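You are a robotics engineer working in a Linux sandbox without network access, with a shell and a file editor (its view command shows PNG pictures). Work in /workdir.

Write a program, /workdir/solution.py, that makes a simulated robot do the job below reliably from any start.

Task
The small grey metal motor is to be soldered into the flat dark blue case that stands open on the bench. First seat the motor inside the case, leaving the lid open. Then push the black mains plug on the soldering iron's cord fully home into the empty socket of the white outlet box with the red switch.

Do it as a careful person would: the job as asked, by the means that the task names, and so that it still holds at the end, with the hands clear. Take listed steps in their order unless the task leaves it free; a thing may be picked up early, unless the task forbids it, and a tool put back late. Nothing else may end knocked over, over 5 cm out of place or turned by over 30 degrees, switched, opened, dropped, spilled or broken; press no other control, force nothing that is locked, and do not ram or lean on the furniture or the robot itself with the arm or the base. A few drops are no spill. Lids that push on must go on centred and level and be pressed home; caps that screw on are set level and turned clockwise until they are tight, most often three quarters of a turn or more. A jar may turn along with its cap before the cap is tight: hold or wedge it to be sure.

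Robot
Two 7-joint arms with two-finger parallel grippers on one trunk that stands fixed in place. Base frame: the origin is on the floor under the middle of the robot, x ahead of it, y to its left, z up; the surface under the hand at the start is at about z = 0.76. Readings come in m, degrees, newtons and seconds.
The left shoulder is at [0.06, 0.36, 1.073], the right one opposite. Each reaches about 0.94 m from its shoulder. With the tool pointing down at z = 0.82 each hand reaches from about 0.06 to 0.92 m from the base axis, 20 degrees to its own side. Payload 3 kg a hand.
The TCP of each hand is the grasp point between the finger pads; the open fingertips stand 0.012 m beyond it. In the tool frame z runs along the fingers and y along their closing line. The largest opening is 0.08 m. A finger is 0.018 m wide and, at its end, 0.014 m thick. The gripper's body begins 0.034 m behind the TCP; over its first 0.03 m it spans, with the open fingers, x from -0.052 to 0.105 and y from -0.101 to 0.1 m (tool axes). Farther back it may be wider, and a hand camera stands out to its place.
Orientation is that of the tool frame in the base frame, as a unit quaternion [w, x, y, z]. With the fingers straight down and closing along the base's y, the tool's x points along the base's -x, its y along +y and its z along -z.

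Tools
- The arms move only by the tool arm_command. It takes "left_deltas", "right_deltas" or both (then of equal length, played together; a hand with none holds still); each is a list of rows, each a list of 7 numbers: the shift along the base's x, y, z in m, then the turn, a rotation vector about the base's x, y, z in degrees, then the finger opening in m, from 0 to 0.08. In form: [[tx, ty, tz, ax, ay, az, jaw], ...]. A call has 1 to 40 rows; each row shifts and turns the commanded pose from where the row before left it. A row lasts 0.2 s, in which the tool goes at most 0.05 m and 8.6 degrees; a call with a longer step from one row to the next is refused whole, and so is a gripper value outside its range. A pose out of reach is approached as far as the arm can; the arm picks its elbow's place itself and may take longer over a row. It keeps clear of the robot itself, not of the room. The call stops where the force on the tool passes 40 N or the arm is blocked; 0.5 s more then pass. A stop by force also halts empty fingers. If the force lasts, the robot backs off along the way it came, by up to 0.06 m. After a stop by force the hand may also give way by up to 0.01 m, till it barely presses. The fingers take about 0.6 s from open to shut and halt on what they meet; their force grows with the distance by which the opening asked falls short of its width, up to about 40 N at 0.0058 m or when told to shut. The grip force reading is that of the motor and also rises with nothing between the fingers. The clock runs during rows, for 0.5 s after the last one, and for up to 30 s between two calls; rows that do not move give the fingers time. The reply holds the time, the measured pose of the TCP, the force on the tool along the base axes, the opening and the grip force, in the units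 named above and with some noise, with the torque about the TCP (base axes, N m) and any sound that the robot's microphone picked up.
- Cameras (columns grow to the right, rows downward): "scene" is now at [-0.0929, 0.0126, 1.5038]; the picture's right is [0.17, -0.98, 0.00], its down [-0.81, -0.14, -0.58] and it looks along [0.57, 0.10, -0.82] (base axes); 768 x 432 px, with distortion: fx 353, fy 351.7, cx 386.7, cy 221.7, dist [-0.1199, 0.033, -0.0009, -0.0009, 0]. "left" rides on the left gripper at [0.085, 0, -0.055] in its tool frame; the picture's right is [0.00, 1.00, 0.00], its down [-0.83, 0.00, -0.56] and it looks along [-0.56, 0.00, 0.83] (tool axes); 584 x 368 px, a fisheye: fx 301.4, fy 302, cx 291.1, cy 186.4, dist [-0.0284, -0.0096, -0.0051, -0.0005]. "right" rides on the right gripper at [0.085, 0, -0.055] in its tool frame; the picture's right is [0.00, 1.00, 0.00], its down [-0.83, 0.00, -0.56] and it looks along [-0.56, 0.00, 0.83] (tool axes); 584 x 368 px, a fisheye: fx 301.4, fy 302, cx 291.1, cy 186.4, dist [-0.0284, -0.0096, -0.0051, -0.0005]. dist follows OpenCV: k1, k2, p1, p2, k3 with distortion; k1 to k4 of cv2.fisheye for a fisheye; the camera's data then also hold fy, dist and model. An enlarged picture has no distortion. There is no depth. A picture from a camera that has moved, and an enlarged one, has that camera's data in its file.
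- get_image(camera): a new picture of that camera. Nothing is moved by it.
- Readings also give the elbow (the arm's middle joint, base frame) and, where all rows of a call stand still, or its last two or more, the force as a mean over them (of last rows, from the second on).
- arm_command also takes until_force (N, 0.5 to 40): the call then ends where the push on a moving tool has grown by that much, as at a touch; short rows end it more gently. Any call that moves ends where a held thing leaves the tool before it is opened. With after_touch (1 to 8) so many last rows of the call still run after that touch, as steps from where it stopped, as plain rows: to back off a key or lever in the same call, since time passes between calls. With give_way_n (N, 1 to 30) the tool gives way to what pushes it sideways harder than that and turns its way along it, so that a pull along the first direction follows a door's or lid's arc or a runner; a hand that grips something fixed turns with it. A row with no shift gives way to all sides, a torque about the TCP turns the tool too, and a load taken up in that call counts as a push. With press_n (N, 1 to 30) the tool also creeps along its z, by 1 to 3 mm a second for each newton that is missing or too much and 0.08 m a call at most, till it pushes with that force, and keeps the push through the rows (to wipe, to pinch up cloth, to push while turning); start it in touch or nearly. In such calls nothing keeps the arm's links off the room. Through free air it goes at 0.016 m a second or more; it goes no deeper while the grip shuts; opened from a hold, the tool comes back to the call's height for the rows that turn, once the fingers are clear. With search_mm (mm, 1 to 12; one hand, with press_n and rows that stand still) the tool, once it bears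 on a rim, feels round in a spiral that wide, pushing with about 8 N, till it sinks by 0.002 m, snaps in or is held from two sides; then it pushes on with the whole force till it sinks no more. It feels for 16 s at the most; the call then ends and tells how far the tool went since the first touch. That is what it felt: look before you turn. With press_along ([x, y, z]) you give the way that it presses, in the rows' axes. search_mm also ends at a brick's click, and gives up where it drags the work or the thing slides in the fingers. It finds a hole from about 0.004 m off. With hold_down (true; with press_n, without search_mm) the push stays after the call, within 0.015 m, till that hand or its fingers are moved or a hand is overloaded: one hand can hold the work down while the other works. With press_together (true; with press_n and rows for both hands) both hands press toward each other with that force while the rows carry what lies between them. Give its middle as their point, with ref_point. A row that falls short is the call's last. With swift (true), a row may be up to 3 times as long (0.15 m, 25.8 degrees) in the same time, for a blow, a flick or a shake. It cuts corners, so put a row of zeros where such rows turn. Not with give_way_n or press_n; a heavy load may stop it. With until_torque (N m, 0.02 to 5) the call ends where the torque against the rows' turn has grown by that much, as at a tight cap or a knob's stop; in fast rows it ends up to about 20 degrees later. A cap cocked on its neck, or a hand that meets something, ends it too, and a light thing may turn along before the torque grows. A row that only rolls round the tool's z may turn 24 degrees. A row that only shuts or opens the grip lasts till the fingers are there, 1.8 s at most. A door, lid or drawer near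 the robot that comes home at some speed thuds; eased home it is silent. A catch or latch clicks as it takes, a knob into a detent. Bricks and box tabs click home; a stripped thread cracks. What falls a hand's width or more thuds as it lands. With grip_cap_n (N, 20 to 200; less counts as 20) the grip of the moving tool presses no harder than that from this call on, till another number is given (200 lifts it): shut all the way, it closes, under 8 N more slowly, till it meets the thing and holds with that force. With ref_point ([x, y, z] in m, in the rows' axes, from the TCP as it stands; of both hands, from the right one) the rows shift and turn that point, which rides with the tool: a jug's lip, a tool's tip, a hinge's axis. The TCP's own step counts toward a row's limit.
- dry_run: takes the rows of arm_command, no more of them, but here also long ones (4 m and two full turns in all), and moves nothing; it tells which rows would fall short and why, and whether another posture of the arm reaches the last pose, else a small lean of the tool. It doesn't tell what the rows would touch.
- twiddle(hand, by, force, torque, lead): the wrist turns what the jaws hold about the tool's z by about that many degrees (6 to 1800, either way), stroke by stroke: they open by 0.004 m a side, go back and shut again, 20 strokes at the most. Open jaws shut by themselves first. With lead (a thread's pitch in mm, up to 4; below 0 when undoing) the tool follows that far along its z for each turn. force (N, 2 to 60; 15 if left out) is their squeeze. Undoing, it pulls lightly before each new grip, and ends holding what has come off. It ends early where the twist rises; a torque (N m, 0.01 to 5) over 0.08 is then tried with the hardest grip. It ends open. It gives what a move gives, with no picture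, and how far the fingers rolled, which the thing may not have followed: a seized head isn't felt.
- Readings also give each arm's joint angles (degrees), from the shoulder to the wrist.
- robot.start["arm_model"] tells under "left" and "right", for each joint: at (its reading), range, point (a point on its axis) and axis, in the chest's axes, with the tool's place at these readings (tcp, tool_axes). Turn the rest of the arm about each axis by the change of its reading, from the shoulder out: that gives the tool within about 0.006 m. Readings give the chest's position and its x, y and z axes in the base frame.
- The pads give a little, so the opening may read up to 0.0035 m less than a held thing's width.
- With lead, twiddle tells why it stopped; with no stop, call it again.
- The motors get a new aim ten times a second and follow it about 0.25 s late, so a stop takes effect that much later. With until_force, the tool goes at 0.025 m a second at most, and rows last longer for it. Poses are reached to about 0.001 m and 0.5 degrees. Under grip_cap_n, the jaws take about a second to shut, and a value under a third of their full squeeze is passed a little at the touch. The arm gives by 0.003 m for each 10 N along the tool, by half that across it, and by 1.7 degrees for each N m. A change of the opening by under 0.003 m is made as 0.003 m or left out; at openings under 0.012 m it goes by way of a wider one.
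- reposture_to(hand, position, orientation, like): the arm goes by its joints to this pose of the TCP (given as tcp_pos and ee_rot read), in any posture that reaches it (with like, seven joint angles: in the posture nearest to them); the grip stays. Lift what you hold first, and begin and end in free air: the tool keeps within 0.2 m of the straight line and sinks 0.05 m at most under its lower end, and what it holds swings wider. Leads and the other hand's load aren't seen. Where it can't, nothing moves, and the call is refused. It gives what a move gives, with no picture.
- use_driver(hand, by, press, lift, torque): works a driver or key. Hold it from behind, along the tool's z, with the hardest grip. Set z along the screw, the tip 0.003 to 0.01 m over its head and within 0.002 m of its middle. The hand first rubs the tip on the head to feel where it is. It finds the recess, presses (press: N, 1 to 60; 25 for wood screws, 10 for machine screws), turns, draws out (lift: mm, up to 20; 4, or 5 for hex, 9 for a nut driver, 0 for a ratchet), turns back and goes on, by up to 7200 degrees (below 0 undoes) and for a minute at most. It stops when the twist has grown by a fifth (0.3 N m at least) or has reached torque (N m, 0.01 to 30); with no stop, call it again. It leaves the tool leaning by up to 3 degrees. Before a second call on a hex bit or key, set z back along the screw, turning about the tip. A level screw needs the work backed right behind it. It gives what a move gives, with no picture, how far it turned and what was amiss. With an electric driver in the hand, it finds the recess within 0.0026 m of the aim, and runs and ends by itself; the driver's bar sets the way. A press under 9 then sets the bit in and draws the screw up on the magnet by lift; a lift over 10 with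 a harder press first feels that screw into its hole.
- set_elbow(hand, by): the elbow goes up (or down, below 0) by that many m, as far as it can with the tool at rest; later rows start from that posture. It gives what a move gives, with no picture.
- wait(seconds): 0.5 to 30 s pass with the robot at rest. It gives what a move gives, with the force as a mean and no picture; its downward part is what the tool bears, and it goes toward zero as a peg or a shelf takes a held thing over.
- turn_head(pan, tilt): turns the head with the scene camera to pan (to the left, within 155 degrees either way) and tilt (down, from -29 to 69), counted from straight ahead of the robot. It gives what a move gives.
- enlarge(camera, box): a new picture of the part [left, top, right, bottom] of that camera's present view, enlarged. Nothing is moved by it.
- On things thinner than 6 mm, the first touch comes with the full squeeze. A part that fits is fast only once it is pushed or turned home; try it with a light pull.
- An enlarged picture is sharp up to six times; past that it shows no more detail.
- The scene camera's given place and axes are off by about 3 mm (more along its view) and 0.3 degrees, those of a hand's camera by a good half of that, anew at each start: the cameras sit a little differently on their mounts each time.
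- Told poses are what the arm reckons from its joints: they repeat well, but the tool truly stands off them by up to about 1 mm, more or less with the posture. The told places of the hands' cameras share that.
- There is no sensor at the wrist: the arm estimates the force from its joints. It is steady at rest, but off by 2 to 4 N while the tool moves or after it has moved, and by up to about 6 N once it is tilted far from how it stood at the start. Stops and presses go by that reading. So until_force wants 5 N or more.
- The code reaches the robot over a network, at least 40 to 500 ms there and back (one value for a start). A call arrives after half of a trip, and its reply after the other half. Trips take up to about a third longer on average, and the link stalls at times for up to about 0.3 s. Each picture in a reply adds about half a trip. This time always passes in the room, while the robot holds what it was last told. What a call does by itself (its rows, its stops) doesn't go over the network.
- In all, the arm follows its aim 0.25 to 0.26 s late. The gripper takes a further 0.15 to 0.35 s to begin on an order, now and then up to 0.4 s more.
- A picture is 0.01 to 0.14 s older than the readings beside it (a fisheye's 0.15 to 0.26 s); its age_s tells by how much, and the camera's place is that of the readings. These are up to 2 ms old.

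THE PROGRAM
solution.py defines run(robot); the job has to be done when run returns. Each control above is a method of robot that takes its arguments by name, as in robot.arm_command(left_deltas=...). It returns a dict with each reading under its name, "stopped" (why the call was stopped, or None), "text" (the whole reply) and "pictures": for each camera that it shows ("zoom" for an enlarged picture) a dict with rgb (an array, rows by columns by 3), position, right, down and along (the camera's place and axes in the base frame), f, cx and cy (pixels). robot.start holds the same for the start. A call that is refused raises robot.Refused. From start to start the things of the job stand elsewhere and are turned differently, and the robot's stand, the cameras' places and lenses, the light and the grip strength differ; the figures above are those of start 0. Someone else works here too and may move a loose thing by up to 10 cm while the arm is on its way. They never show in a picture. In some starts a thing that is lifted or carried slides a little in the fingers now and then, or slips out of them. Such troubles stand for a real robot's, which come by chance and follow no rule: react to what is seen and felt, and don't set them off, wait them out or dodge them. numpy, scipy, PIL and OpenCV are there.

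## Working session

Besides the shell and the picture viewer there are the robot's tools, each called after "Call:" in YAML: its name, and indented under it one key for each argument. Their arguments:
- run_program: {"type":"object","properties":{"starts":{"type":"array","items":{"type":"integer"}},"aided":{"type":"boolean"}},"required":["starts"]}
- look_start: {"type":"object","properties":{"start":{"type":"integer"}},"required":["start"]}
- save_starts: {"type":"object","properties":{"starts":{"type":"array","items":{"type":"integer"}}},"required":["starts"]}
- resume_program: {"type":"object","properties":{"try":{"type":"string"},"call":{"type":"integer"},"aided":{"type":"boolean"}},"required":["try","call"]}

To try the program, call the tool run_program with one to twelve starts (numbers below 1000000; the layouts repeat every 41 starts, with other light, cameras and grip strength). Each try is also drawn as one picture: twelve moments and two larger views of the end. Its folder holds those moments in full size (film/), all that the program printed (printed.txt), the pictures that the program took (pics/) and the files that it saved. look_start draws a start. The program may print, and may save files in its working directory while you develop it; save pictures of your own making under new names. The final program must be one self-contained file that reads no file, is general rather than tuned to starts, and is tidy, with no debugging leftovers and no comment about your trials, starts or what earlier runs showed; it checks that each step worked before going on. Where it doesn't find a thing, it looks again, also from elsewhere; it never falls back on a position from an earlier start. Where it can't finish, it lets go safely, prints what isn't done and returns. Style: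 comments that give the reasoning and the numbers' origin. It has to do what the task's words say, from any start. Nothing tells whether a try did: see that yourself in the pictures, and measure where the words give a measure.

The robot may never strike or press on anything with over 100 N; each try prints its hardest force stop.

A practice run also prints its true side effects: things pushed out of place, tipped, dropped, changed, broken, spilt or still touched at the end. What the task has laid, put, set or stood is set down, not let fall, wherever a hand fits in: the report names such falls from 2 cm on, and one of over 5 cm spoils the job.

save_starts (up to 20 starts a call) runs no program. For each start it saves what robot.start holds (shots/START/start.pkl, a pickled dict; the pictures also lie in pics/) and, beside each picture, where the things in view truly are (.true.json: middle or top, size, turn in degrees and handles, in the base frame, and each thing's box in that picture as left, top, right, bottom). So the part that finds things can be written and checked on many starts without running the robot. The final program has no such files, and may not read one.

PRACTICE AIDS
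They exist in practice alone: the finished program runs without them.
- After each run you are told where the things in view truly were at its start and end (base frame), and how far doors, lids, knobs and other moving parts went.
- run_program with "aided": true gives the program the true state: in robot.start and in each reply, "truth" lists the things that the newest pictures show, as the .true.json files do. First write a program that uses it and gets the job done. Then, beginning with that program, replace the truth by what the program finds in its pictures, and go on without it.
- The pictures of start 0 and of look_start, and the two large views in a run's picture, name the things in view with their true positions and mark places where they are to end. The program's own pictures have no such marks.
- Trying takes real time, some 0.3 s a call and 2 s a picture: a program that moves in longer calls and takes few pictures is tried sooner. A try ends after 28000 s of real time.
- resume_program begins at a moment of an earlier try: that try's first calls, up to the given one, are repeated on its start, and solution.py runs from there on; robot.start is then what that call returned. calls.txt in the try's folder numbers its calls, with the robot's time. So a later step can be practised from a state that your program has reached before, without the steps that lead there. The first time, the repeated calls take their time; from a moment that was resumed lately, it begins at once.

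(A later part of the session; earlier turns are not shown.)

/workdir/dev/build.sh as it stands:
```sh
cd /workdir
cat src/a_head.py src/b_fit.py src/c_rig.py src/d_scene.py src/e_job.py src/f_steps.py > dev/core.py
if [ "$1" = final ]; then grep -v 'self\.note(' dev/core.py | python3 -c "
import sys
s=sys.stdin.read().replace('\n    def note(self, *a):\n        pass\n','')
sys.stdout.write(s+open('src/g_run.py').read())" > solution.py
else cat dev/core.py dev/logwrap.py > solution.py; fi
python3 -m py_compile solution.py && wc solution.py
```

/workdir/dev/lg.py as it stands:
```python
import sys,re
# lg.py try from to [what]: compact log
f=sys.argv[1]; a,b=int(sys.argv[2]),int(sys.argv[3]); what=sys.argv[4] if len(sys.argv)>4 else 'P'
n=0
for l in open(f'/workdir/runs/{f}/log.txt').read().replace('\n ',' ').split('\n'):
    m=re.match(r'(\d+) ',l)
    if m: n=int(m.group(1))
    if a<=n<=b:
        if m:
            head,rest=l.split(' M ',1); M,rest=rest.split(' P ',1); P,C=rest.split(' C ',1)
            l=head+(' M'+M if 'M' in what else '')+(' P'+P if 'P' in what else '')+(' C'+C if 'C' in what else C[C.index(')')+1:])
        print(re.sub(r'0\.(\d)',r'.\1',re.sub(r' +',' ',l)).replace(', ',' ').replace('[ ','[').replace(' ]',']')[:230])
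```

```bash
cd /workdir; python3 dev/lg.py 038_start75 0 200 | cut -c1-170 | grep -v '^#  check' | head -120
```

```text
# best_fit case at [.731 .137 292.232] match .98 seen 1.152 n3 err [1.6 -1.7] yaw .2 lid 1.9/12.2 2.0s
# best_fit plug at [.595 .222 .791] match .87 seen .490 n3 err [1.7 -1.5 .6] yaw -.0 tilt -1,4/4 1.7s
# survey missing None socket [1.3 -1.5 .0] yaw -.0 | M [-41.9 -7.4 .9] yaw -149.8 tilt 0/165 | P [1.7 -1.5 .6] yaw -.0 tilt -1,4/4 | clutter 6391 cord 2023 5.6s
# survey ended 5.6s
11 252.0 l [.3597 .559 1.0802] [115.4 -19.7 -.3] [1.9 -.8 .6] .08 P([.593 .224 .781] 27.0 4) 12.2 
13 256.4 r [.3602 -.5605 1.0804] [-1.148e+02 -1.990e+01 -1.000e-01] [1.1 -.4 -.4] .08 P([.593 .224 .781] 27.0 4) 12.2 
# choose right -.78 .0 False [-248. 0.] aside None .6s
15 266.8 r [.7154 .0624 .8373] [-247.6 49.7 -0.] [-1.3 1.4 -1.7] .0 P([.593 .224 .781] 27.0 4) 12.2 
16 268.0 r [.715 .062 .7892] [-2.478e+02 4.970e+01 -1.000e-01] [-.9 1.1 -1.1] .0 P([.593 .224 .781] 27.0 4) 12.2 
17 276.6 r [.6919 .1204 .8396] [-2.48e+02 1.58e+01 2.00e-01] [-.2 1.8 .1] .0 P([.588 .242 .776] 19.0 49) 49.3 
18 28.8 r [.6776 .1558 .8508] [-2.48e+02 1.00e-01 1.00e-01] [-1.3 .3 .2] .0 P([.587 .242 .775] 19.0 50) 77.9 
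19 282.7 r [.6851 .1391 .8922] [-2.48e+02 1.00e-01 1.00e-01] [-.9 1.5 -1.7] .0 P([.587 .242 .775] 19.0 50) 77.8 
# open_lid ended .7s
20 283.9 r [.685 .1391 .8918] [-2.48e+02 1.00e-01 2.00e-01] [-1.1 1.3 -1.9] .0 P([.587 .242 .775] 19.0 50) 77.8 
21 285.1 r [.685 .1392 .8918] [-2.48e+02 1.00e-01 2.00e-01] [-1.2 1.4 -1.8] .0129 P([.587 .242 .775] 19.0 50) 77.8 
23 291.3 r [.6555 -.1223 1.0502] [-90. -.2 -.3] [-.8 .2 1.] .08 P([.587 .242 .775] 19.0 50) 77.8 
25 295.1 l [.6561 .2988 1.0494] [89.8 .2 0.] [-1. -.7 .3] .08 P([.587 .242 .775] 19.0 50) 77.8 
# best_fit case at [.722 .152 281.538] match .81 seen 1.524 n3 err [2.0 -1.3] yaw -.5 lid 78.2/77.8 2.1s
# best_fit plug at [.591 .231 .792] match .27 seen .512 n3 err [4.4 -13.4 7.4] yaw 6.1 tilt 4,-11/50 1.6s
# best_fit plug at [.586 .247 .781] match .78 seen .524 n3 err [1.5 -2.2 .1] yaw -.4 tilt 0,-50/50 1.6s
# best_fit motor at [.731 .134 .778] match .03 seen .162 n3 err [-33.3 -13.1 6.6] yaw -27.8 tilt 91/156 .4s
# best_fit motor at [.763 .142 .775] match .90 seen .170 n3 err [.4 -1.7 .2] yaw -1.3 tilt -2/156 .4s
# survey missing None socket [1.3 -1.5 .0] yaw -.0 | M [.4 -1.7 .2] yaw -1.3 tilt -2/156 | P [1.5 -2.2 .1] yaw -.4 tilt 0,-50/50 | clutter 6512 cord 1968 8.8s
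# survey ended 8.8s
43 31.5 l [.3598 .5606 1.0804] [115. -2.2 -0.] [.8 -.8 -.6] .08 P([.587 .242 .775] 19.0 50) 77.8 
45 314.9 r [.361 -.5608 1.0804] [-114.7 -19.9 .3] [-2. 2. -.7] .08 P([.587 .242 .775] 19.0 50) 77.8 
# choose left -1.43 .0 False [102. 0.] aside None .3s
47 322.8 l [.7211 .1611 .8675] [101.7 1.6 .2] [.8 -1.9 -1.3] .0 P([.587 .242 .775] 19.0 50) 77.0 
48 325.8 l [.7143 .1881 .8514] [101.3 .2 -0.] [.7 -.4 .5] .0 P([.589 .24 .776] 1.0 62) 95.0 
49 327.6 l [.7186 .1714 .8922] [101.8 -.2 0.] [-.4 -.8 .7] .0 P([.589 .239 .776] 11.0 61) 95.0 
# open_lid ended .4s
50 328.9 l [.7184 .1713 .8918] [101.8 -.2 0.] [-.6 -.9 .6] .0 P([.589 .239 .776] 11.0 61) 95.0 
51 33.1 l [.7184 .1713 .8918] [101.8 -.2 0.] [-.6 -.8 .7] .0129 P([.589 .239 .776] 11.0 61) 95.0 
53 332.4 l [.6559 .2979 1.0489] [90. .1 .2] [.1 -1. 2.] .08 P([.589 .239 .776] 11.0 61) 95.0 
55 336.8 r [.6558 -.1222 1.0491] [-9.1 -.2 -.1] [-1.6 -.2 -.2] .08 P([.589 .239 .776] 11.0 61) 95.0 
# best_fit case at [.717 .158 278.793] match .75 seen 1.764 n3 err [.9 -1.8] yaw -.2 lid 96.0/95.0 2.0s
# best_fit plug at [.588 .246 .779] match .84 seen .522 n3 err [1.0 -1.5 -1.3] yaw -.3 tilt -0,-62/61 1.6s
# best_fit motor at [.757 .144 .776] match .77 seen .212 n3 err [-.2 -4.7 .8] yaw -.7 tilt -3/156 .4s
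# survey missing None socket [1.3 -1.5 .0] yaw -.0 | M [-.2 -4.7 .8] yaw -.7 tilt -3/156 | P [1.0 -1.5 -1.3] yaw -.3 tilt -0,-62/61 | clutter 6339 cord 1891 5.1s
# survey ended 5.1s
67 347.5 l [.3603 .5601 1.0803] [1.149e+02 -2.000e+01 -1.000e-01] [1.6 .1 -.6] .08 P([.589 .239 .776] 11.0 61) 95.0 
69 351.8 r [.3605 -.5601 1.0806] [-114.8 -19.7 .2] [-1.9 .4 -.6] .08 P([.589 .239 .776] 11.0 61) 95.0 
# choose left .68 .05 [101. -12.] [-0. 50.] aside None .7s
71 357.2 l [.5891 .2437 .91] [10.7 -11.7 -0.] [-.4 -.7 -.8] .08 P([.589 .239 .776] 11.0 61) 95.0 
# check plug match .98 seen .148 shift 1.7 known-err [1.0 -1.5 -1.3] yaw -.3 tilt -0,-62/61
# best_fit plug at [.589 .246 .779] match .86 seen .670 n4 err [1.1 -1.4 -1.4] yaw -.2 tilt 0,-62/61 .1s
# choose left .56 .05 [101. -12.] [-0. 50.] aside None .6s
75 36.6 l [.5887 .243 .8824] [10.7 -11.7 0.] [.7 -.7 -.8] .05 P([.589 .239 .776] 11.0 61) 95.0 
76 362.2 l [.5891 .2434 .8221] [10.8 -11.7 -0.] [.5 .1 .2] .05 P([.589 .239 .776] 11.0 61) 95.0 
# check plug match .97 seen .152 shift .8 known-err [1.1 -1.4 -1.4] yaw -.2 tilt 0,-62/61
# check case match .96 seen .150 shift 1.1 known-err [.9 -1.8] yaw -.2 lid 96.0/95.0
78 364.3 l [.5894 .2426 .7927] [10.7 -11.7 0.] [1.1 -1.1 1.] .05 P([.589 .239 .776] 11.0 61) 95.0 
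79 366.0 l [.5894 .2427 .7929] [10.7 -11.7 0.] [1.2 -1.1 .9] .0333 P([.59 .239 .776] 11.0 61) 95.0 
80 367.9 l [.5886 .243 .8822] [1.007e+02 -1.160e+01 1.000e-01] [1.4 -1.2 -2.3] .0333 P([.589 .24 .865] 11.0 61) 95.0 
81 374.3 l [.8687 .0615 .8905] [.4 49.8 -.6] [1.1 -1.8 .8] .0333 P([.885 .061 .878] -9.0 4) 95.0 
# check case match .00 seen .000 shift .0 known-err [35.9 21.2] yaw -12.2 lid 96.0/95.0
84 379.7 r [.91 -.2123 .9884] [-55.2 -.5 29.7] [-.6 .8 -.3] .08 P([.885 .061 .878] -9.0 4) 95.0 
85 381.5 l [.8682 .061 .8461] [0. 5.2 -.3] [.2 1.6 .5] .0333 P([.884 .06 .832] -9.0 8) 95.0 
# plug_at_hand [-3.1 -.7 1.4] yaw -.9 tilt 1,-29/8 match .86 seen .670 .6s
# held_plug tips [-22.8 1.1 22.0] pitch 79.2 socket [-.8 -1.8 -1.9] yaw .1 .6s
# plug_in [] SETBACK the plug can't be brought to an angle that reaches the socket
92 384.5 l [.8682 .061 .8461] [0. 5.2 -.3] [.2 1.6 .5] .0333 P([.884 .06 .832] -9.0 8) 95.0 
# choose left -2.47 .0 False [0. 50.] aside None .2s
94 391.6 l [.7784 .0309 .82] [.1 5.2 .2] [-.3 .6 .3] .0331 P([.798 .03 .801] -9.0 6) 95.0 
95 393.8 l [.779 .0303 .8002] [.1 5.2 .2] [.1 .8 .5] .0331 P([.799 .03 .781] -9.0 6) 95.0 stopped in row 8 (left hand): the force 
96 394.8 l [.779 .0302 .8003] [.1 5.2 .2] [.4 .8 .4] .046 P([.788 .031 .78] -89.0 20) 95.0 
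97 397.0 l [.7785 .0311 .9103] [0. 5.2 .1] [1.4 -.7 .7] .046 P([.788 .031 .78] -89.0 20) 95.0 
# set_down ended 1.2s
99 403.0 l [.6537 .2971 1.05] [89.7 -.2 -.1] [-.7 -2.1 1.1] .08 P([.788 .031 .78] -89.0 20) 95.0 
101 406.4 r [.6536 -.1221 1.0497] [-9.1 .2 0.] [-1.5 .7 .5] .08 P([.788 .031 .78] -89.0 20) 95.0 
# best_fit case at [.683 .137 291.274] match .81 seen 1.608 n3 err [1.6 -.1] yaw .3 lid 94.5/95.0 1.9s
# best_fit plug at [.786 .03 .789] match .85 seen .496 n3 err [.9 -1.2 .0] yaw -.3 tilt 0,20/20 1.6s
# best_fit motor at [.756 .146 .771] match .02 seen .176 n3 err [25.0 5.4 -3.4] yaw 12.7 tilt 1/165 .3s
# best_fit motor at [.728 .134 .774] match .84 seen .214 n3 err [1.6 -1.0 .3] yaw -.6 tilt 0/165 .3s
# survey missing None socket [-.8 -1.8 -1.9] yaw .1 | M [1.6 -1.0 .3] yaw -.6 tilt 0/165 | P [.9 -1.2 .0] yaw -.3 tilt 0,20/20 | clutter 6591 cord 1714 5.7s
# survey ended 5.7s
116 418.4 l [.3602 .5598 1.0802] [114.9 -19.6 .2] [.5 -1.2 -.9] .08 P([.788 .031 .78] -89.0 20) 95.0 
118 423.0 r [.3604 -.5603 1.0801] [-114.8 -2.2 .3] [-2.5 .2 -.9] .08 P([.788 .031 .78] -89.0 20) 95.0 
# choose left .86 .05 [1. 45.] [0. 48.] aside None .6s
120 43.6 l [.7715 .029 .9098] [.4 44.9 .2] [.8 -1.7 1.2] .08 P([.788 .031 .78] -89.0 20) 95.0 
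# check plug match .96 seen .152 shift 2.8 known-err [.9 -1.2 .0] yaw -.3 tilt 0,20/20
# best_fit plug at [.785 .029 .789] match .87 seen .648 n4 err [.2 -1.5 -.2] yaw -.5 tilt -0,20/20 .1s
# choose left .75 .05 [1. 45.] [0. 48.] aside None .4s
124 433.8 l [.7708 .0293 .8783] [1.1 44.9 .3] [.7 -.7 1.5] .05 P([.788 .031 .78] -89.0 20) 95.0 
125 435.5 l [.7711 .0288 .8181] [.2 44.9 -.2] [.8 -.6 2.2] .05 P([.788 .031 .78] -89.0 20) 95.0 
# check plug match .97 seen .148 shift 2.3 known-err [.2 -1.5 -.2] yaw -.5 tilt -0,20/20
# check case match 1.00 seen .054 shift 2.4 known-err [1.6 -.1] yaw .3 lid 94.5/95.0
127 437.7 l [.7712 .0297 .7877] [.8 44.9 -.2] [1.5 -1.3 .3] .05 P([.788 .031 .78] -89.0 20) 95.0 
128 439.4 l [.7712 .0297 .7878] [.8 44.9 -.2] [1.4 -1.1 .2] .0334 P([.788 .029 .78] -89.0 20) 95.0 
129 44.8 l [.7713 .0292 .8412] [.7 44.9 -.2] [1.7 -1.3 -.4] .0 P([.769 .035 .781] -75.0 25) 95.0 stopped in row 4 (left hand): the held t
!! 129 arm_command ['stopped in row 4 (left hand): the held thing left the tool; the commanded pose is now the measured one']
# plug_in [] SETBACK stopped in row 4 (left hand): the held thing left the tool; the commanded pose is now the measured one
130 442.1 l [.7715 .0292 .8414] [.8 44.9 -.2] [2.3 -.8 -.3] .0 P([.77 .033 .78] -75.0 20) 95.0 
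131 443.1 l [.7715 .0292 .8414] [.8 44.9 -.2] [2.3 -.8 -.3] .0129 P([.77 .033 .78] -75.0 20) 95.0 
132 445.1 l [.7711 .0298 .9311] [.7 44.9 -.2] [1. -.5 -.4] .0129 P([.77 .033 .78] -75.0 20) 95.0 
134 451.1 l [.6545 .2976 1.0504] [89.7 -.3 -.2] [-1.2 -1.4 -.4] .0798 P([.77 .033 .78] -75.0 20) 95.0 
136 455.4 r [.6542 -.1223 1.0498] [-90. -.1 -.1] [-.9 .7 .4] .08 P([.77 .033 .78] -75.0 20) 95.0 
# best_fit case at [.682 .137 291.25] match .81 seen 1.608 n3 err [1.4 -.3] yaw .2 lid 94.4/95.0 1.7s
# best_fit plug at [.768 .031 .789] match .86 seen .496 n3 err [1.5 -.7 .1] yaw -.2 tilt -0,20/20 1.4s
# best_fit motor at [.728 .134 .774] match .83 seen .214 n3 err [1.4 -.9 .3] yaw -.7 tilt -0/165 .3s
# survey missing None socket [-.8 -1.8 -1.9] yaw .1 | M [1.4 -.9 .3] yaw -.7 tilt -0/165 | P [1.5 -.7 .1] yaw -.2 tilt -0,20/20 | clutter 6469 cord 1892 4.3s
# survey ended 4.3s
148 465.3 l [.3606 .5603 1.0804] [1.152e+02 -1.960e+01 1.000e-01] [1.7 -.6 -.4] .0798 P([.77 .033 .78] -75.0 20) 95.0 
150 469.7 r [.3597 -.5605 1.0808] [-114.9 -19.9 .4] [0. .6 -1.4] .08 P([.77 .033 .78] -75.0 20) 95.0 
# choose left .88 .05 [15. 45.] [0. 48.] aside None .6s
152 477.0 l [.755 .0278 .9108] [14.9 45.3 -.5] [.5 .4 .9] .0798 P([.77 .033 .78] -75.0 20) 95.0 
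# check plug match .97 seen .152 shift 2.4 known-err [1.5 -.7 .1] yaw -.2 tilt -0,20/20
# best_fit plug at [.768 .031 .789] match .88 seen .646 n4 err [1.0 -1.0 -.2] yaw .0 tilt -1,20/20 .1s
# choose left .77 .05 [15. 45.] [0. 48.] aside None .4s
156 48.2 l [.7549 .0276 .8777] [15. 45.2 -.4] [.6 .3 .9] .0498 P([.77 .033 .78] -75.0 20) 95.0 
157 481.8 l [.7545 .0283 .8187] [15. 45.6 -.5] [-.3 .9 -1.2] .0498 P([.77 .033 .78] -75.0 20) 95.0 
# check plug match .96 seen .148 shift 1.6 known-err [1.0 -1.0 -.2] yaw .0 tilt -1,20/20
# check case match .70 seen .198 shift 1.7 known-err [1.4 -.3] yaw .2 lid 94.4/95.0
159 484.1 l [.7542 .0274 .7878] [15. 45.6 -.6] [-1.1 -1. .2] .0498 P([.77 .033 .78] -75.0 20) 95.0 
160 485.8 l [.7543 .0276 .7878] [15. 45.6 -.5] [-1.1 -1. -.1] .0333 P([.771 .032 .78] -75.0 20) 95.0 
161 487.6 l [.7547 .0289 .8773] [15. 45. -.7] [.2 1.9 -1.1] .0333 P([.771 .032 .868] -75.0 16) 95.0 
162 492.1 l [.8659 .0595 .8902] [.3 48. .2] [.4 .9 0.] .0333 P([.883 .059 .881] -9.0 17) 95.0 
# check case match .00 seen .000 shift .0 known-err [1.4 -.3] yaw .2 lid 94.4/95.0
165 497.6 r [.9094 -.2126 .9889] [-55.2 -.3 29.8] [-.4 .1 .2] .08 P([.883 .059 .881] -9.0 17) 95.0 
166 499.4 l [.8664 .0603 .8441] [-.1 48. -.2] [-.2 -.7 1.1] .0333 P([.883 .06 .835] -9.0 17) 95.0 
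```

```bash
cd /workdir; cat /tmp/v.py; python3 /tmp/v.py 038_start75 87 89 91; python3 dev/lg.py 038_start75 166 300 | cut -c1-170 | grep -v '^#  check' | grep -E 'held|hand|SETB|choose|push|enter' | head -40
```

```text
import sys; sys.path.insert(0,'/workdir/dev')
from replay import *
R=records(sys.argv[1]); ims=[]
for n in map(int,sys.argv[2:]):
    p=list(unpack(R[n][2])['pictures'].values())[0]
    ims.append(cv2.resize(p['rgb'][...,::-1],(440,330)))
while len(ims)%3: ims.append(ims[0]*0)
cv2.imwrite('/tmp/a.png',np.vstack([np.hstack(ims[i:i+3]) for i in range(0,len(ims),3)]))
# plug_at_hand [-1.0 -1.4 -3.2] yaw .5 tilt 2,16/17 match .88 seen .646 .5s
# held_plug tips [-1.1 1.0 38.1] pitch 31.8 socket [-.8 -1.7 -1.8] yaw .1 .5s
# plug_at_hand [-4.2 -1.4 -.8] yaw -.4 tilt 1,-21/2 match .89 seen .242 .5s
# held_plug tips [-26.1 1.4 23.3] pitch 68.9 socket [-.8 -1.7 -1.8] yaw .1 .5s
# plug_in [] SETBACK the plug can't be brought to an angle that reaches the socket
# choose left -2.39 .0 False [0. 48.] aside None .1s
188 524.6 l [.8069 .0575 .7955] [-.3 48.3 -0.] [.2 -.5 -.8] .0333 P([.819 .057 .781] -9.0 1) 95.0 stopped in row 9 (left hand): the force 
# choose left .86 .05 [-3. 45.] [0. 48.] aside None .6s
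# choose left .74 .05 [-3. 45.] [0. 48.] aside None .4s
# plug_at_hand [-.7 -1.3 -1.6] yaw .2 tilt 1,23/23 match .87 seen .626 .5s
# held_plug tips [-4.5 1.7 36.7] pitch 25.1 socket [-.7 -1.5 -2.2] yaw .0 .5s
# plug_at_hand [-.8 -1.5 -1.6] yaw -.2 tilt 1,1/1 match .87 seen .246 .5s
# held_plug tips [-2.6 .8 3.9] pitch 48.2 socket [-.7 -1.5 -2.2] yaw .0 .5s
245 603.9 l [.9255 .0901 .8288] [.2 48.2 .5] [-.1 .4 1.] .034 P([.935 .089 .815] -9.0 1) 95.0 stopped in row 7 (left hand): the force enter .0 .006 push [-.2 .8 .8] [.27 
246 605.3 l [.9252 .0901 .8285] [-.1 48.4 .6] [-.4 3.5 7.7] .034 P([.935 .089 .815] -9.0 1) 95.0 push [-.5 3.9 7.5] [.17 .13 .3]
247 606.7 l [.9253 .0902 .8236] [0. 47.9 .6] [1. 2.1 8.] .034 P([.935 .089 .81] -9.0 1) 95.0 push [.9 2.5 7.8] [.19 .34 .41]
248 608.1 l [.9256 .0901 .8226] [.1 47.5 .8] [-1.1 5.6 13.9] .034 P([.935 .089 .809] -9.0 1) 95.0 push [-1.2 6. 13.7] [.2 .23 .37]
249 609.5 l [.9258 .0899 .8217] [0. 47.1 .9] [-14.2 1.6 22.2] .034 P([.935 .089 .808] -9.0 1) 95.0 push [-14.3 11. 22.] [.15 .36 .12]
250 611.0 l [.9254 .0903 .8183] [-0. 47.1 .3] [-3.1 6.9 2.1] .034 P([.935 .09 .805] -9.0 1) 95.0 push [-3.2 7.3 19.9] [.05 .22 .06]
251 612.4 l [.9258 .0902 .8171] [0. 46.5 .4] [-14.9 11.8 26.7] .034 P([.935 .09 .804] -9.0 1) 95.0 push [-15. 12.2 26.5] [.2 .23 .23]
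252 614.4 l [.9256 .0903 .8169] [-.2 46.5 .1] [-.6 3.5 2.9] .034 P([.935 .09 .804] -9.0 0) 95.0 pushed 1.0
# choose left .63 .022 [291. -10.] [296. -10.] aside None .3s
```

View /tmp/a.png

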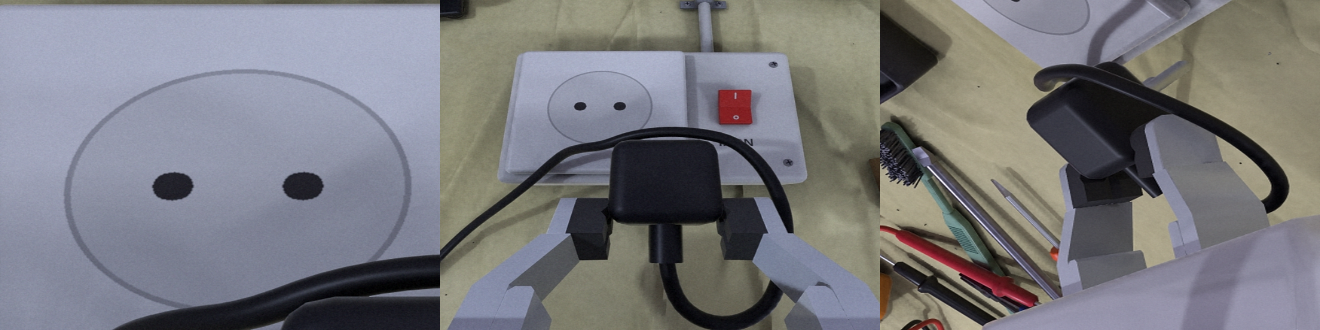

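```bash
cd /workdir; bash dev/build.sh; cp dev/core.py dev/cores/039.py; cat dev/ev.sh
```

```text
  1894  12275 101405 solution.py
grep -nE '^(#|!!|cpu|   )' /workdir/runs/$1/log.txt | grep -vE '#  check|best_fit|ended|   push |plug_at_hand|choose none|find_socket|SETBACK stopped' | sed -E 's/missing None socket \[[^]]*\] yaw [-0-9.]* //; s/\| clutter.*//; s/np.float64//g; s/([0-9]\.[0-9]{2})[0-9]+/\1/g; s/arm_command //; s/; the commanded.*//; s/ socket \[.*//' | cut -c1-150
```

Call:
run_program:
  starts: [75,157,198,34,116,239]
  aided: true

```text
start 75: the program ran to its end; ended at 930 s after 575 calls; force stops 0; side effects: none; picture: runs/039_start75/film.png
truly, at the start (base frame, m): small motor middle [0.475, 0.347, 0.77], turned -59.0 degrees; flat bit case middle [0.751, 0.132, 0.768], turned -64.0 degrees; soldering iron plug middle [0.644, 0.173, 0.781], turned 26.0 degrees; socket middle [0.935, 0.09, 0.79], turned -90.0 degrees; blue bottle cap middle [0.8, -0.245, 0.871], turned -90.0 degrees; white solvent dish middle [0.64, -0.24, 0.777], turned -90.0 degrees; steel parts dish middle [0.72, -0.13, 0.77], turned -90.0 degrees; large screwdriver middle [0.76, 0.385, 0.771], turned -15.0 degrees; alcohol bottle middle [0.8, -0.245, 0.818], turned -90.0 degrees; soldering iron cord middle [0.677, 0.321, 0.767]; spliced stiff wire middle [0.822, -0.144, 0.763], turned -82.0 degrees; wire nippers middle [0.758, 0.437, 0.767], turned 5.0 degrees; bit case lid middle [0.732, 0.171, 0.816], turned to 95.0 degrees (shut 0.0, open 95.0); nipper handle middle [0.766, 0.39, 0.778], turned to 29.8 degrees (shut 0.0, open 30.0); iron temperature wheel middle [0.674, 0.646, 0.778], turned to 25.0 degrees (shut -125.0, open 125.0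); black meter lead middle [0.723, 0.581, 0.763]
truly, at the end (base frame, m): small motor middle [0.797, 0.132, 0.775], turned 115.0 degrees; flat bit case middle [0.749, 0.13, 0.768], turned -64.0 degrees; soldering iron plug middle [0.935, 0.09, 0.804], turned -90.0 degrees; socket middle [0.935, 0.09, 0.79], turned -90.0 degrees; blue bottle cap middle [0.8, -0.245, 0.871], turned -90.0 degrees; soldering iron cord middle [0.705, 0.309, 0.778]; bit case lid middle [0.73, 0.169, 0.816], turned to 95.0 degrees (shut 0.0, open 95.0); steel parts dish middle [0.72, -0.13, 0.77], turned -90.0 degrees; large screwdriver middle [0.76, 0.385, 0.771], turned -15.0 degrees; white solvent dish middle [0.64, -0.24, 0.777], turned -90.0 degrees; alcohol bottle middle [0.8, -0.245, 0.818], turned -90.0 degrees; nipper handle middle [0.766, 0.39, 0.778], turned to 29.8 degrees (shut 0.0, open 30.0); small screwdriver middle [0.783, 0.342, 0.767], turned -18.0 degrees; spliced stiff wire middle [0.822, -0.144, 0.763], turned -82.0 degrees; wire nippers middle [0.758, 0.437, 0.767], turned 5.0 degrees; red test probe middle [0.82, 0.419, 0.77], turned -138.0 degrees
truly, parts that move: bit case lid turns from 0 (shut) to 95 (open) degrees: 95 at the start, 11.4 to 95 on the way, 95 at the end; nipper handle turns from 0 (shut) to 30 (open) degrees: 29.8 at the start, 29.8 to 29.8 on the way, 29.8 at the end; iron temperature wheel turns from -125 (shut) to 125 (open) degrees: 25 at the start, 25 to 25 on the way, 25 at the end; tweezer leaf turns from 0 (shut) to 3 (open) degrees: 3.2 at the start, 3.2 to 3.2 on the way, 3.2 at the end; bench outlet switch turns from -12 (shut) to 12 (open) degrees: -12 at the start, -12 to -12 on the way, -12 at the end; stand solder reel turns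 from -720 (shut) to 720 (open) degrees: 0 at the start, 0 to 0 on the way, 0 at the end; salvage drawer slides from 0 (shut) to 105 (open) mm: 0 at the start, 0 to 0 on the way, 0 at the end; sleeves drawer slides from 0 (shut) to 105 (open) mm: 0 at the start, 0 to 0 on the way, 0 at the end
Setback: stopped in row 6 (left hand): the held thing left the tool; the commanded pose is now the measured one
Setback: the motor isn't where it was
Setback: stopped in row 4 (left hand): the held thing left the tool; the commanded pose is now the measured one
Setback: stopped in row 5 (left hand): the held thing left the tool; the commanded pose is now the measured one
Setback: the plug can't be brought to an angle that reaches the socket
Setback: found no way to the lid
Setback: found no way to the lid
Setback: stopped in row 4 (left hand): the held thing left the tool; the commanded pose is now the measured one
pushed 0.804 True; Done.

start 157: the program ran to its end; ended at 480 s after 275 calls; force stops 0; side effects: plastic case lid was changed; picture: runs/039_start157/film.png
truly, at the start (base frame, m): small motor middle [0.475, 0.347, 0.77], turned -59.0 degrees; flat bit case middle [0.751, 0.132, 0.768], turned -64.0 degrees; soldering iron plug middle [0.644, 0.173, 0.781], turned 26.0 degrees; socket middle [0.935, 0.09, 0.79], turned -90.0 degrees; blue bottle cap middle [0.8, -0.245, 0.871], turned -90.0 degrees; white solvent dish middle [0.64, -0.24, 0.777], turned -90.0 degrees; steel parts dish middle [0.72, -0.13, 0.77], turned -90.0 degrees; alcohol bottle middle [0.8, -0.245, 0.818], turned -90.0 degrees; spliced stiff wire middle [0.822, -0.144, 0.763], turned -82.0 degrees; soldering iron cord middle [0.677, 0.321, 0.767]; large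 screwdriver middle [0.76, 0.385, 0.771], turned -15.0 degrees; bit case lid middle [0.732, 0.171, 0.816], turned to 95.0 degrees (shut 0.0, open 95.0); test lamp middle [0.89, -0.095, 0.784], turned -85.0 degrees
truly, at the end (base frame, m): small motor middle [0.757, 0.131, 0.775], turned -65.0 degrees; flat bit case middle [0.75, 0.133, 0.768], turned -63.0 degrees; soldering iron plug middle [0.935, 0.09, 0.804], turned -90.0 degrees; socket middle [0.935, 0.09, 0.79], turned -90.0 degrees; blue bottle cap middle [0.8, -0.245, 0.871], turned -90.0 degrees; bit case lid middle [0.733, 0.168, 0.816], turned to 87.1 degrees (shut 0.0, open 95.0); soldering iron cord middle [0.712, 0.307, 0.771]; steel parts dish middle [0.72, -0.13, 0.77], turned -90.0 degrees; large screwdriver middle [0.76, 0.385, 0.771], turned -15.0 degrees; white solvent dish middle [0.64, -0.24, 0.777], turned -90.0 degrees; nipper handle middle [0.766, 0.39, 0.778], turned to 29.8 degrees (shut 0.0, open 30.0); alcohol bottle middle [0.8, -0.245, 0.818], turned -90.0 degrees; small screwdriver middle [0.783, 0.342, 0.767], turned -18.0 degrees; wire nippers middle [0.758, 0.437, 0.767], turned 5.0 degrees; spliced stiff wire middle [0.822, -0.144, 0.763], turned -82.0 degrees; red test probe middle [0.82, 0.419, 0.77], turned -138.0 degrees
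truly, parts that move: bit case lid turns from 0 (shut) to 95 (open) degrees: 95 at the start, 15.4 to 95 on the way, 87.1 at the end; iron temperature wheel turns from -125 (shut) to 125 (open) degrees: 25 at the start, 25 to 25 on the way, 25 at the end; nipper handle turns from 0 (shut) to 30 (open) degrees: 29.8 at the start, 29.8 to 29.8 on the way, 29.8 at the end; tweezer leaf turns from 0 (shut) to 3 (open) degrees: 3.2 at the start, 3.2 to 3.2 on the way, 3.2 at the end; bench outlet switch turns from -12 (shut) to 12 (open) degrees: -12 at the start, -12 to -12 on the way, -12 at the end; stand solder reel turns from -720 (shut) to 720 (open) degrees: 0 at the start, 0 to 0 on the way, 0 at the end; salvage drawer slides from 0 (shut) to 105 (open) mm: 0 at the start, 0 to 0 on the way, 0 at the end; sleeves drawer slides from 0 (shut) to 105 (open) mm: 0 at the start, 0 to 0 on the way, 0 at the end
Setback: stopped in row 5 (left hand): the held thing left the tool; the commanded pose is now the measured one
pushed 0.804 True; Not done, as last seen: the lid isn't fully open

start 198: the program ran to its end; ended at 281 s after 171 calls; force stops 0; side effects: none; picture: runs/039_start198/film.png
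truly, at the start (base frame, m): small motor middle [0.475, 0.347, 0.77], turned -59.0 degrees; flat bit case middle [0.751, 0.132, 0.768], turned -64.0 degrees; soldering iron plug middle [0.644, 0.173, 0.781], turned 26.0 degrees; socket middle [0.935, 0.09, 0.79], turned -90.0 degrees; blue bottle cap middle [0.8, -0.245, 0.871], turned -90.0 degrees; steel parts dish middle [0.72, -0.13, 0.77], turned -90.0 degrees; large screwdriver middle [0.76, 0.385, 0.771], turned -15.0 degrees; white solvent dish middle [0.64, -0.24, 0.777], turned -90.0 degrees; alcohol bottle middle [0.8, -0.245, 0.818], turned -90.0 degrees; soldering iron cord middle [0.677, 0.321, 0.767]; spliced stiff wire middle [0.822, -0.144, 0.763], turned -82.0 degrees; wire nippers middle [0.758, 0.437, 0.767], turned 5.0 degrees; nipper handle middle [0.766, 0.39, 0.778], turned to 29.8 degrees (shut 0.0, open 30.0); test lamp middle [0.89, -0.095, 0.784], turned -85.0 degrees; bit case lid middle [0.732, 0.171, 0.816], turned to 95.0 degrees (shut 0.0, open 95.0); iron temperature wheel middle [0.674, 0.646, 0.778], turned to 25.0 degrees (shut -125.0, open 125.0)
truly, at the end (base frame, m): small motor middle [0.743, 0.136, 0.775], turned -68.0 degrees; flat bit case middle [0.73, 0.138, 0.768], turned -66.0 degrees; soldering iron plug middle [0.935, 0.09, 0.804], turned -90.0 degrees; socket middle [0.935, 0.09, 0.79], turned -90.0 degrees; blue bottle cap middle [0.8, -0.245, 0.871], turned -90.0 degrees; bit case lid middle [0.712, 0.178, 0.816], turned to 95.0 degrees (shut 0.0, open 95.0); soldering iron cord middle [0.702, 0.314, 0.771]; steel parts dish middle [0.72, -0.13, 0.77], turned -90.0 degrees; large screwdriver middle [0.76, 0.385, 0.771], turned -15.0 degrees; white solvent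 dish middle [0.64, -0.24, 0.777], turned -90.0 degrees; nipper handle middle [0.766, 0.39, 0.778], turned to 29.8 degrees (shut 0.0, open 30.0); alcohol bottle middle [0.8, -0.245, 0.818], turned -90.0 degrees; small screwdriver middle [0.783, 0.342, 0.767], turned -18.0 degrees; wire nippers middle [0.758, 0.437, 0.767], turned 5.0 degrees; spliced stiff wire middle [0.822, -0.144, 0.763], turned -82.0 degrees; red test probe middle [0.82, 0.418, 0.77], turned -138.0 degrees
truly, parts that move: nipper handle turns from 0 (shut) to 30 (open) degrees: 29.8 at the start, 29.8 to 29.8 on the way, 29.8 at the end; bit case lid turns from 0 (shut) to 95 (open) degrees: 95 at the start, 95 to 95 on the way, 95 at the end; iron temperature wheel turns from -125 (shut) to 125 (open) degrees: 25 at the start, 25 to 25 on the way, 25 at the end; tweezer leaf turns from 0 (shut) to 3 (open) degrees: 3.2 at the start, 3.2 to 3.2 on the way, 3.2 at the end; bench outlet switch turns from -12 (shut) to 12 (open) degrees: -12 at the start, -12 to -12 on the way, -12 at the end; cells drawer slides from 0 (shut) to 105 (open) mm: 0 at the start, 0 to 0 on the way, 0 at the end; capacitors drawer slides from 0 (shut) to 105 (open) mm: 0 at the start, 0 to 0 on the way, 0 at the end; sleeves drawer slides from 0 (shut) to 105 (open) mm: 0 at the start, 0 to 0 on the way, 0 at the end
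pushed 0.804 True; Done.

start 34: the program ran to its end; ended at 283 s after 195 calls; force stops 0; side effects: none; picture: runs/039_start34/film.png
truly, at the start (base frame, m): small motor middle [0.475, 0.347, 0.77], turned -59.0 degrees; flat bit case middle [0.751, 0.132, 0.768], turned -64.0 degrees; soldering iron plug middle [0.644, 0.173, 0.781], turned 26.0 degrees; socket middle [0.935, 0.09, 0.79], turned -90.0 degrees; blue bottle cap middle [0.8, -0.245, 0.871], turned -90.0 degrees; white solvent dish middle [0.64, -0.24, 0.777], turned -90.0 degrees; steel parts dish middle [0.72, -0.13, 0.77], turned -90.0 degrees; alcohol bottle middle [0.8, -0.245, 0.818], turned -90.0 degrees; large screwdriver middle [0.76, 0.385, 0.771], turned -15.0 degrees; soldering iron cord middle [0.677, 0.321, 0.767]; spliced stiff wire middle [0.822, -0.144, 0.763], turned -82.0 degrees; wire nippers middle [0.758, 0.437, 0.767], turned 5.0 degrees; nipper handle middle [0.766, 0.39, 0.778], turned to 29.8 degrees (shut 0.0, open 30.0); bit case lid middle [0.732, 0.171, 0.816], turned to 95.0 degrees (shut 0.0, open 95.0); small screwdriver middle [0.783, 0.342, 0.767], turned -18.0 degrees; test lamp middle [0.89, -0.095, 0.784], turned -85.0 degrees
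truly, at the end (base frame, m): small motor middle [0.773, 0.159, 0.775], turned -90.0 degrees; flat bit case middle [0.754, 0.163, 0.768], turned -76.0 degrees; soldering iron plug middle [0.935, 0.09, 0.804], turned -90.0 degrees; socket middle [0.935, 0.09, 0.79], turned -90.0 degrees; blue bottle cap middle [0.8, -0.245, 0.871], turned -90.0 degrees; bit case lid middle [0.744, 0.206, 0.816], turned to 95.0 degrees (shut 0.0, open 95.0); soldering iron cord middle [0.711, 0.321, 0.771]; steel parts dish middle [0.72, -0.13, 0.77], turned -90.0 degrees; large screwdriver middle [0.76, 0.385, 0.771], turned -15.0 degrees; white solvent dish middle [0.64, -0.24, 0.777], turned -90.0 degrees; alcohol bottle middle [0.8, -0.245, 0.818], turned -90.0 degrees; nipper handle middle [0.766, 0.39, 0.778], turned to 29.8 degrees (shut 0.0, open 30.0); small screwdriver middle [0.783, 0.342, 0.767], turned -18.0 degrees; spliced stiff wire middle [0.822, -0.144, 0.763], turned -82.0 degrees; wire nippers middle [0.758, 0.437, 0.767], turned 5.0 degrees; red test probe middle [0.82, 0.418, 0.77], turned -138.0 degrees
truly, parts that move: nipper handle turns from 0 (shut) to 30 (open) degrees: 29.8 at the start, 29.8 to 29.8 on the way, 29.8 at the end; bit case lid turns from 0 (shut) to 95 (open) degrees: 95 at the start, 94.7 to 95 on the way, 95 at the end; iron temperature wheel turns from -125 (shut) to 125 (open) degrees: 25 at the start, 25 to 25 on the way, 25 at the end; tweezer leaf turns from 0 (shut) to 3 (open) degrees: 3.2 at the start, 3.2 to 3.2 on the way, 3.2 at the end; bench outlet switch turns from -12 (shut) to 12 (open) degrees: -12 at the start, -12 to -12 on the way, -12 at the end; stand solder reel turns from -720 (shut) to 720 (open) degrees: 0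 at the start, 0 to 0 on the way, 0 at the end; salvage drawer slides from 0 (shut) to 105 (open) mm: 0 at the start, 0 to 0 on the way, 0 at the end; sleeves drawer slides from 0 (shut) to 105 (open) mm: 0 at the start, 0 to 0 on the way, 0 at the end
pushed 0.804 True; Done.

start 116: the program ran to its end; ended at 387 s after 263 calls; force stops 0; side effects: none; picture: runs/039_start116/film.png
truly, at the start (base frame, m): small motor middle [0.475, 0.347, 0.77], turned -59.0 degrees; flat bit case middle [0.751, 0.132, 0.768], turned -64.0 degrees; soldering iron plug middle [0.644, 0.173, 0.781], turned 26.0 degrees; socket middle [0.935, 0.09, 0.79], turned -90.0 degrees; large screwdriver middle [0.76, 0.385, 0.771], turned -15.0 degrees; soldering iron cord middle [0.677, 0.321, 0.767]; white solvent dish middle [0.64, -0.24, 0.777], turned -90.0 degrees; nipper handle middle [0.765, 0.39, 0.778], turned to 29.8 degrees (shut 0.0, open 30.0); blue bottle cap middle [0.8, -0.245, 0.871], turned -90.0 degrees; bit case lid middle [0.732, 0.171, 0.816], turned to 95.0 degrees (shut 0.0, open 95.0); wire nippers middle [0.758, 0.437, 0.767], turned 5.0 degrees; small screwdriver middle [0.783, 0.342, 0.767], turned -18.0 degrees; steel parts dish middle [0.72, -0.13, 0.77], turned -90.0 degrees; red test probe middle [0.82, 0.419, 0.77], turned -137.0 degrees; alcohol bottle middle [0.8, -0.245, 0.818], turned -90.0 degrees; black test probe middle [0.809, 0.489, 0.766], turned 10.0 degrees
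truly, at the end (base frame, m): small motor middle [0.775, 0.14, 0.775], turned 106.0 degrees; flat bit case middle [0.748, 0.133, 0.768], turned -63.0 degrees; soldering iron plug middle [0.935, 0.09, 0.804], turned -90.0 degrees; socket middle [0.935, 0.09, 0.79], turned -90.0 degrees; blue bottle cap middle [0.8, -0.245, 0.871], turned -90.0 degrees; bit case lid middle [0.728, 0.172, 0.816], turned to 95.0 degrees (shut 0.0, open 95.0); soldering iron cord middle [0.718, 0.315, 0.777]; steel parts dish middle [0.72, -0.13, 0.77], turned -90.0 degrees; large screwdriver middle [0.76, 0.385, 0.771], turned -15.0 degrees; white solvent dish middle [0.64, -0.24, 0.777], turned -90.0 degrees; nipper handle middle [0.766, 0.39, 0.778], turned to 29.8 degrees (shut 0.0, open 30.0); alcohol bottle middle [0.8, -0.245, 0.818], turned -90.0 degrees; small screwdriver middle [0.783, 0.342, 0.767], turned -18.0 degrees; spliced stiff wire middle [0.822, -0.144, 0.763], turned -82.0 degrees; wire nippers middle [0.758, 0.437, 0.767], turned 5.0 degrees; red test probe middle [0.82, 0.419, 0.77], turned -138.0 degrees
truly, parts that move: nipper handle turns from 0 (shut) to 30 (open) degrees: 29.8 at the start, 29.8 to 29.8 on the way, 29.8 at the end; bit case lid turns from 0 (shut) to 95 (open) degrees: 95 at the start, 12.4 to 95 on the way, 95 at the end; tweezer leaf turns from 0 (shut) to 3 (open) degrees: 3.2 at the start, 3.2 to 3.2 on the way, 3.2 at the end; iron temperature wheel turns from -125 (shut) to 125 (open) degrees: 25 at the start, 25 to 25 on the way, 25 at the end; bench outlet switch turns from -12 (shut) to 12 (open) degrees: -12 at the start, -12 to -12 on the way, -12 at the end; cells drawer slides from 0 (shut) to 105 (open) mm: 0 at the start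, 0 to 0 on the way, 0 at the end; capacitors drawer slides from 0 (shut) to 105 (open) mm: 0 at the start, 0 to 0 on the way, 0 at the end; sleeves drawer slides from 0 (shut) to 105 (open) mm: 0 at the start, 0 to 0 on the way, 0 at the end
Setback: the motor isn't where it was
pushed 0.804 True; Done.

start 239: the program ran to its end; ended at 581 s after 316 calls; force stops 0; side effects: iron plug is still touched; picture: runs/039_start239/film.png
truly, at the start (base frame, m): small motor middle [0.475, 0.347, 0.77], turned -59.0 degrees; flat bit case middle [0.751, 0.132, 0.768], turned -64.0 degrees; soldering iron plug middle [0.644, 0.173, 0.781], turned 26.0 degrees; socket middle [0.935, 0.09, 0.79], turned -90.0 degrees; white solvent dish middle [0.64, -0.24, 0.777], turned -90.0 degrees; steel parts dish middle [0.72, -0.13, 0.77], turned -90.0 degrees; large screwdriver middle [0.76, 0.385, 0.771], turned -15.0 degrees; soldering iron cord middle [0.677, 0.321, 0.767]; bit case lid middle [0.732, 0.171, 0.816], turned to 95.0 degrees (shut 0.0, open 95.0); blue bottle cap middle [0.8, -0.245, 0.871], turned -90.0 degrees; alcohol bottle middle [0.8, -0.245, 0.818], turned -90.0 degrees; spliced stiff wire middle [0.822, -0.144, 0.763], turned -82.0 degrees; nipper handle middle [0.766, 0.39, 0.778], turned to 29.8 degrees (shut 0.0, open 30.0); wire nippers middle [0.758, 0.437, 0.767], turned 5.0 degrees
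truly, at the end (base frame, m): small motor middle [0.693, 0.115, 0.775], turned 150.0 degrees; flat bit case middle [0.68, 0.119, 0.768], turned -41.0 degrees; soldering iron plug middle [0.607, -0.015, 0.797], turned -77.0 degrees; socket middle [0.935, 0.09, 0.79], turned -90.0 degrees; steel parts dish middle [0.72, -0.13, 0.77], turned -90.0 degrees; bit case lid middle [0.647, 0.148, 0.816], turned to 95.0 degrees (shut 0.0, open 95.0); white solvent dish middle [0.64, -0.24, 0.777], turned -90.0 degrees; spliced stiff wire middle [0.822, -0.144, 0.763], turned -82.0 degrees; soldering iron cord middle [0.619, 0.281, 0.775]; test lamp middle [0.89, -0.095, 0.784], turned -85.0 degrees; alcohol bottle middle [0.8, -0.245, 0.818], turned -90.0 degrees; blue bottle cap middle [0.8, -0.245, 0.871], turned -90.0 degrees; bench outlet switch middle [0.936, 0.024, 0.796], turned to -12.0 degrees (shut -12.0, open 12.0); small screwdriver middle [0.783, 0.342, 0.767], turned -18.0 degrees; large screwdriver middle [0.76, 0.385, 0.771], turned -15.0 degrees; nipper handle middle [0.766, 0.39, 0.778], turned to 29.8 degrees (shut 0.0, open 30.0)
truly, parts that move: bit case lid turns from 0 (shut) to 95 (open) degrees: 95 at the start, 94.7 to 95 on the way, 95 at the end; nipper handle turns from 0 (shut) to 30 (open) degrees: 29.8 at the start, 29.8 to 29.8 on the way, 29.8 at the end; tweezer leaf turns from 0 (shut) to 3 (open) degrees: 3.2 at the start, 3.2 to 3.2 on the way, 3.2 at the end; iron temperature wheel turns from -125 (shut) to 125 (open) degrees: 25 at the start, 25 to 25 on the way, 25 at the end; bench outlet switch turns from -12 (shut) to 12 (open) degrees: -12 at the start, -12 to -12 on the way, -12 at the end; cells drawer slides from 0 (shut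) to 105 (open) mm: 0 at the start, 0 to 0 on the way, 0 at the end; sleeves drawer slides from 0 (shut) to 105 (open) mm: 0 at the start, 0 to 0 on the way, 0 at the end; salvage drawer slides from 0 (shut) to 105 (open) mm: 0 at the start, 0 to 0 on the way, 0 at the end
Setback: stopped in row 6 (left hand): the held thing left the tool; the commanded pose is now the measured one
Setback: the motor isn't where it was
Setback: stopped in row 4 (left hand): the held thing left the tool; the commanded pose is now the measured one
Setback: the plug can't be brought to an angle that reaches the socket
Setback: stopped in row 6 (left hand): the arm was blocked (forearm on something outside); the commanded pose is now the measured one
Setback: stopped in row 7 (left hand): the arm was blocked (forearm on something outside); the commanded pose is now the measured one
Setback: stopped in row 8 (left hand): the arm was blocked (forearm on something outside); the commanded pose is now the measured one
Setback: stopped in row 7 (left hand): the arm was blocked (forearm on something outside); the commanded pose is now the measured one
Setback: stopped in row 5 (left hand): the arm was blocked (forearm on something outside); the commanded pose is now the measured one
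Not done, as last seen: the plug isn't home in the socket
```

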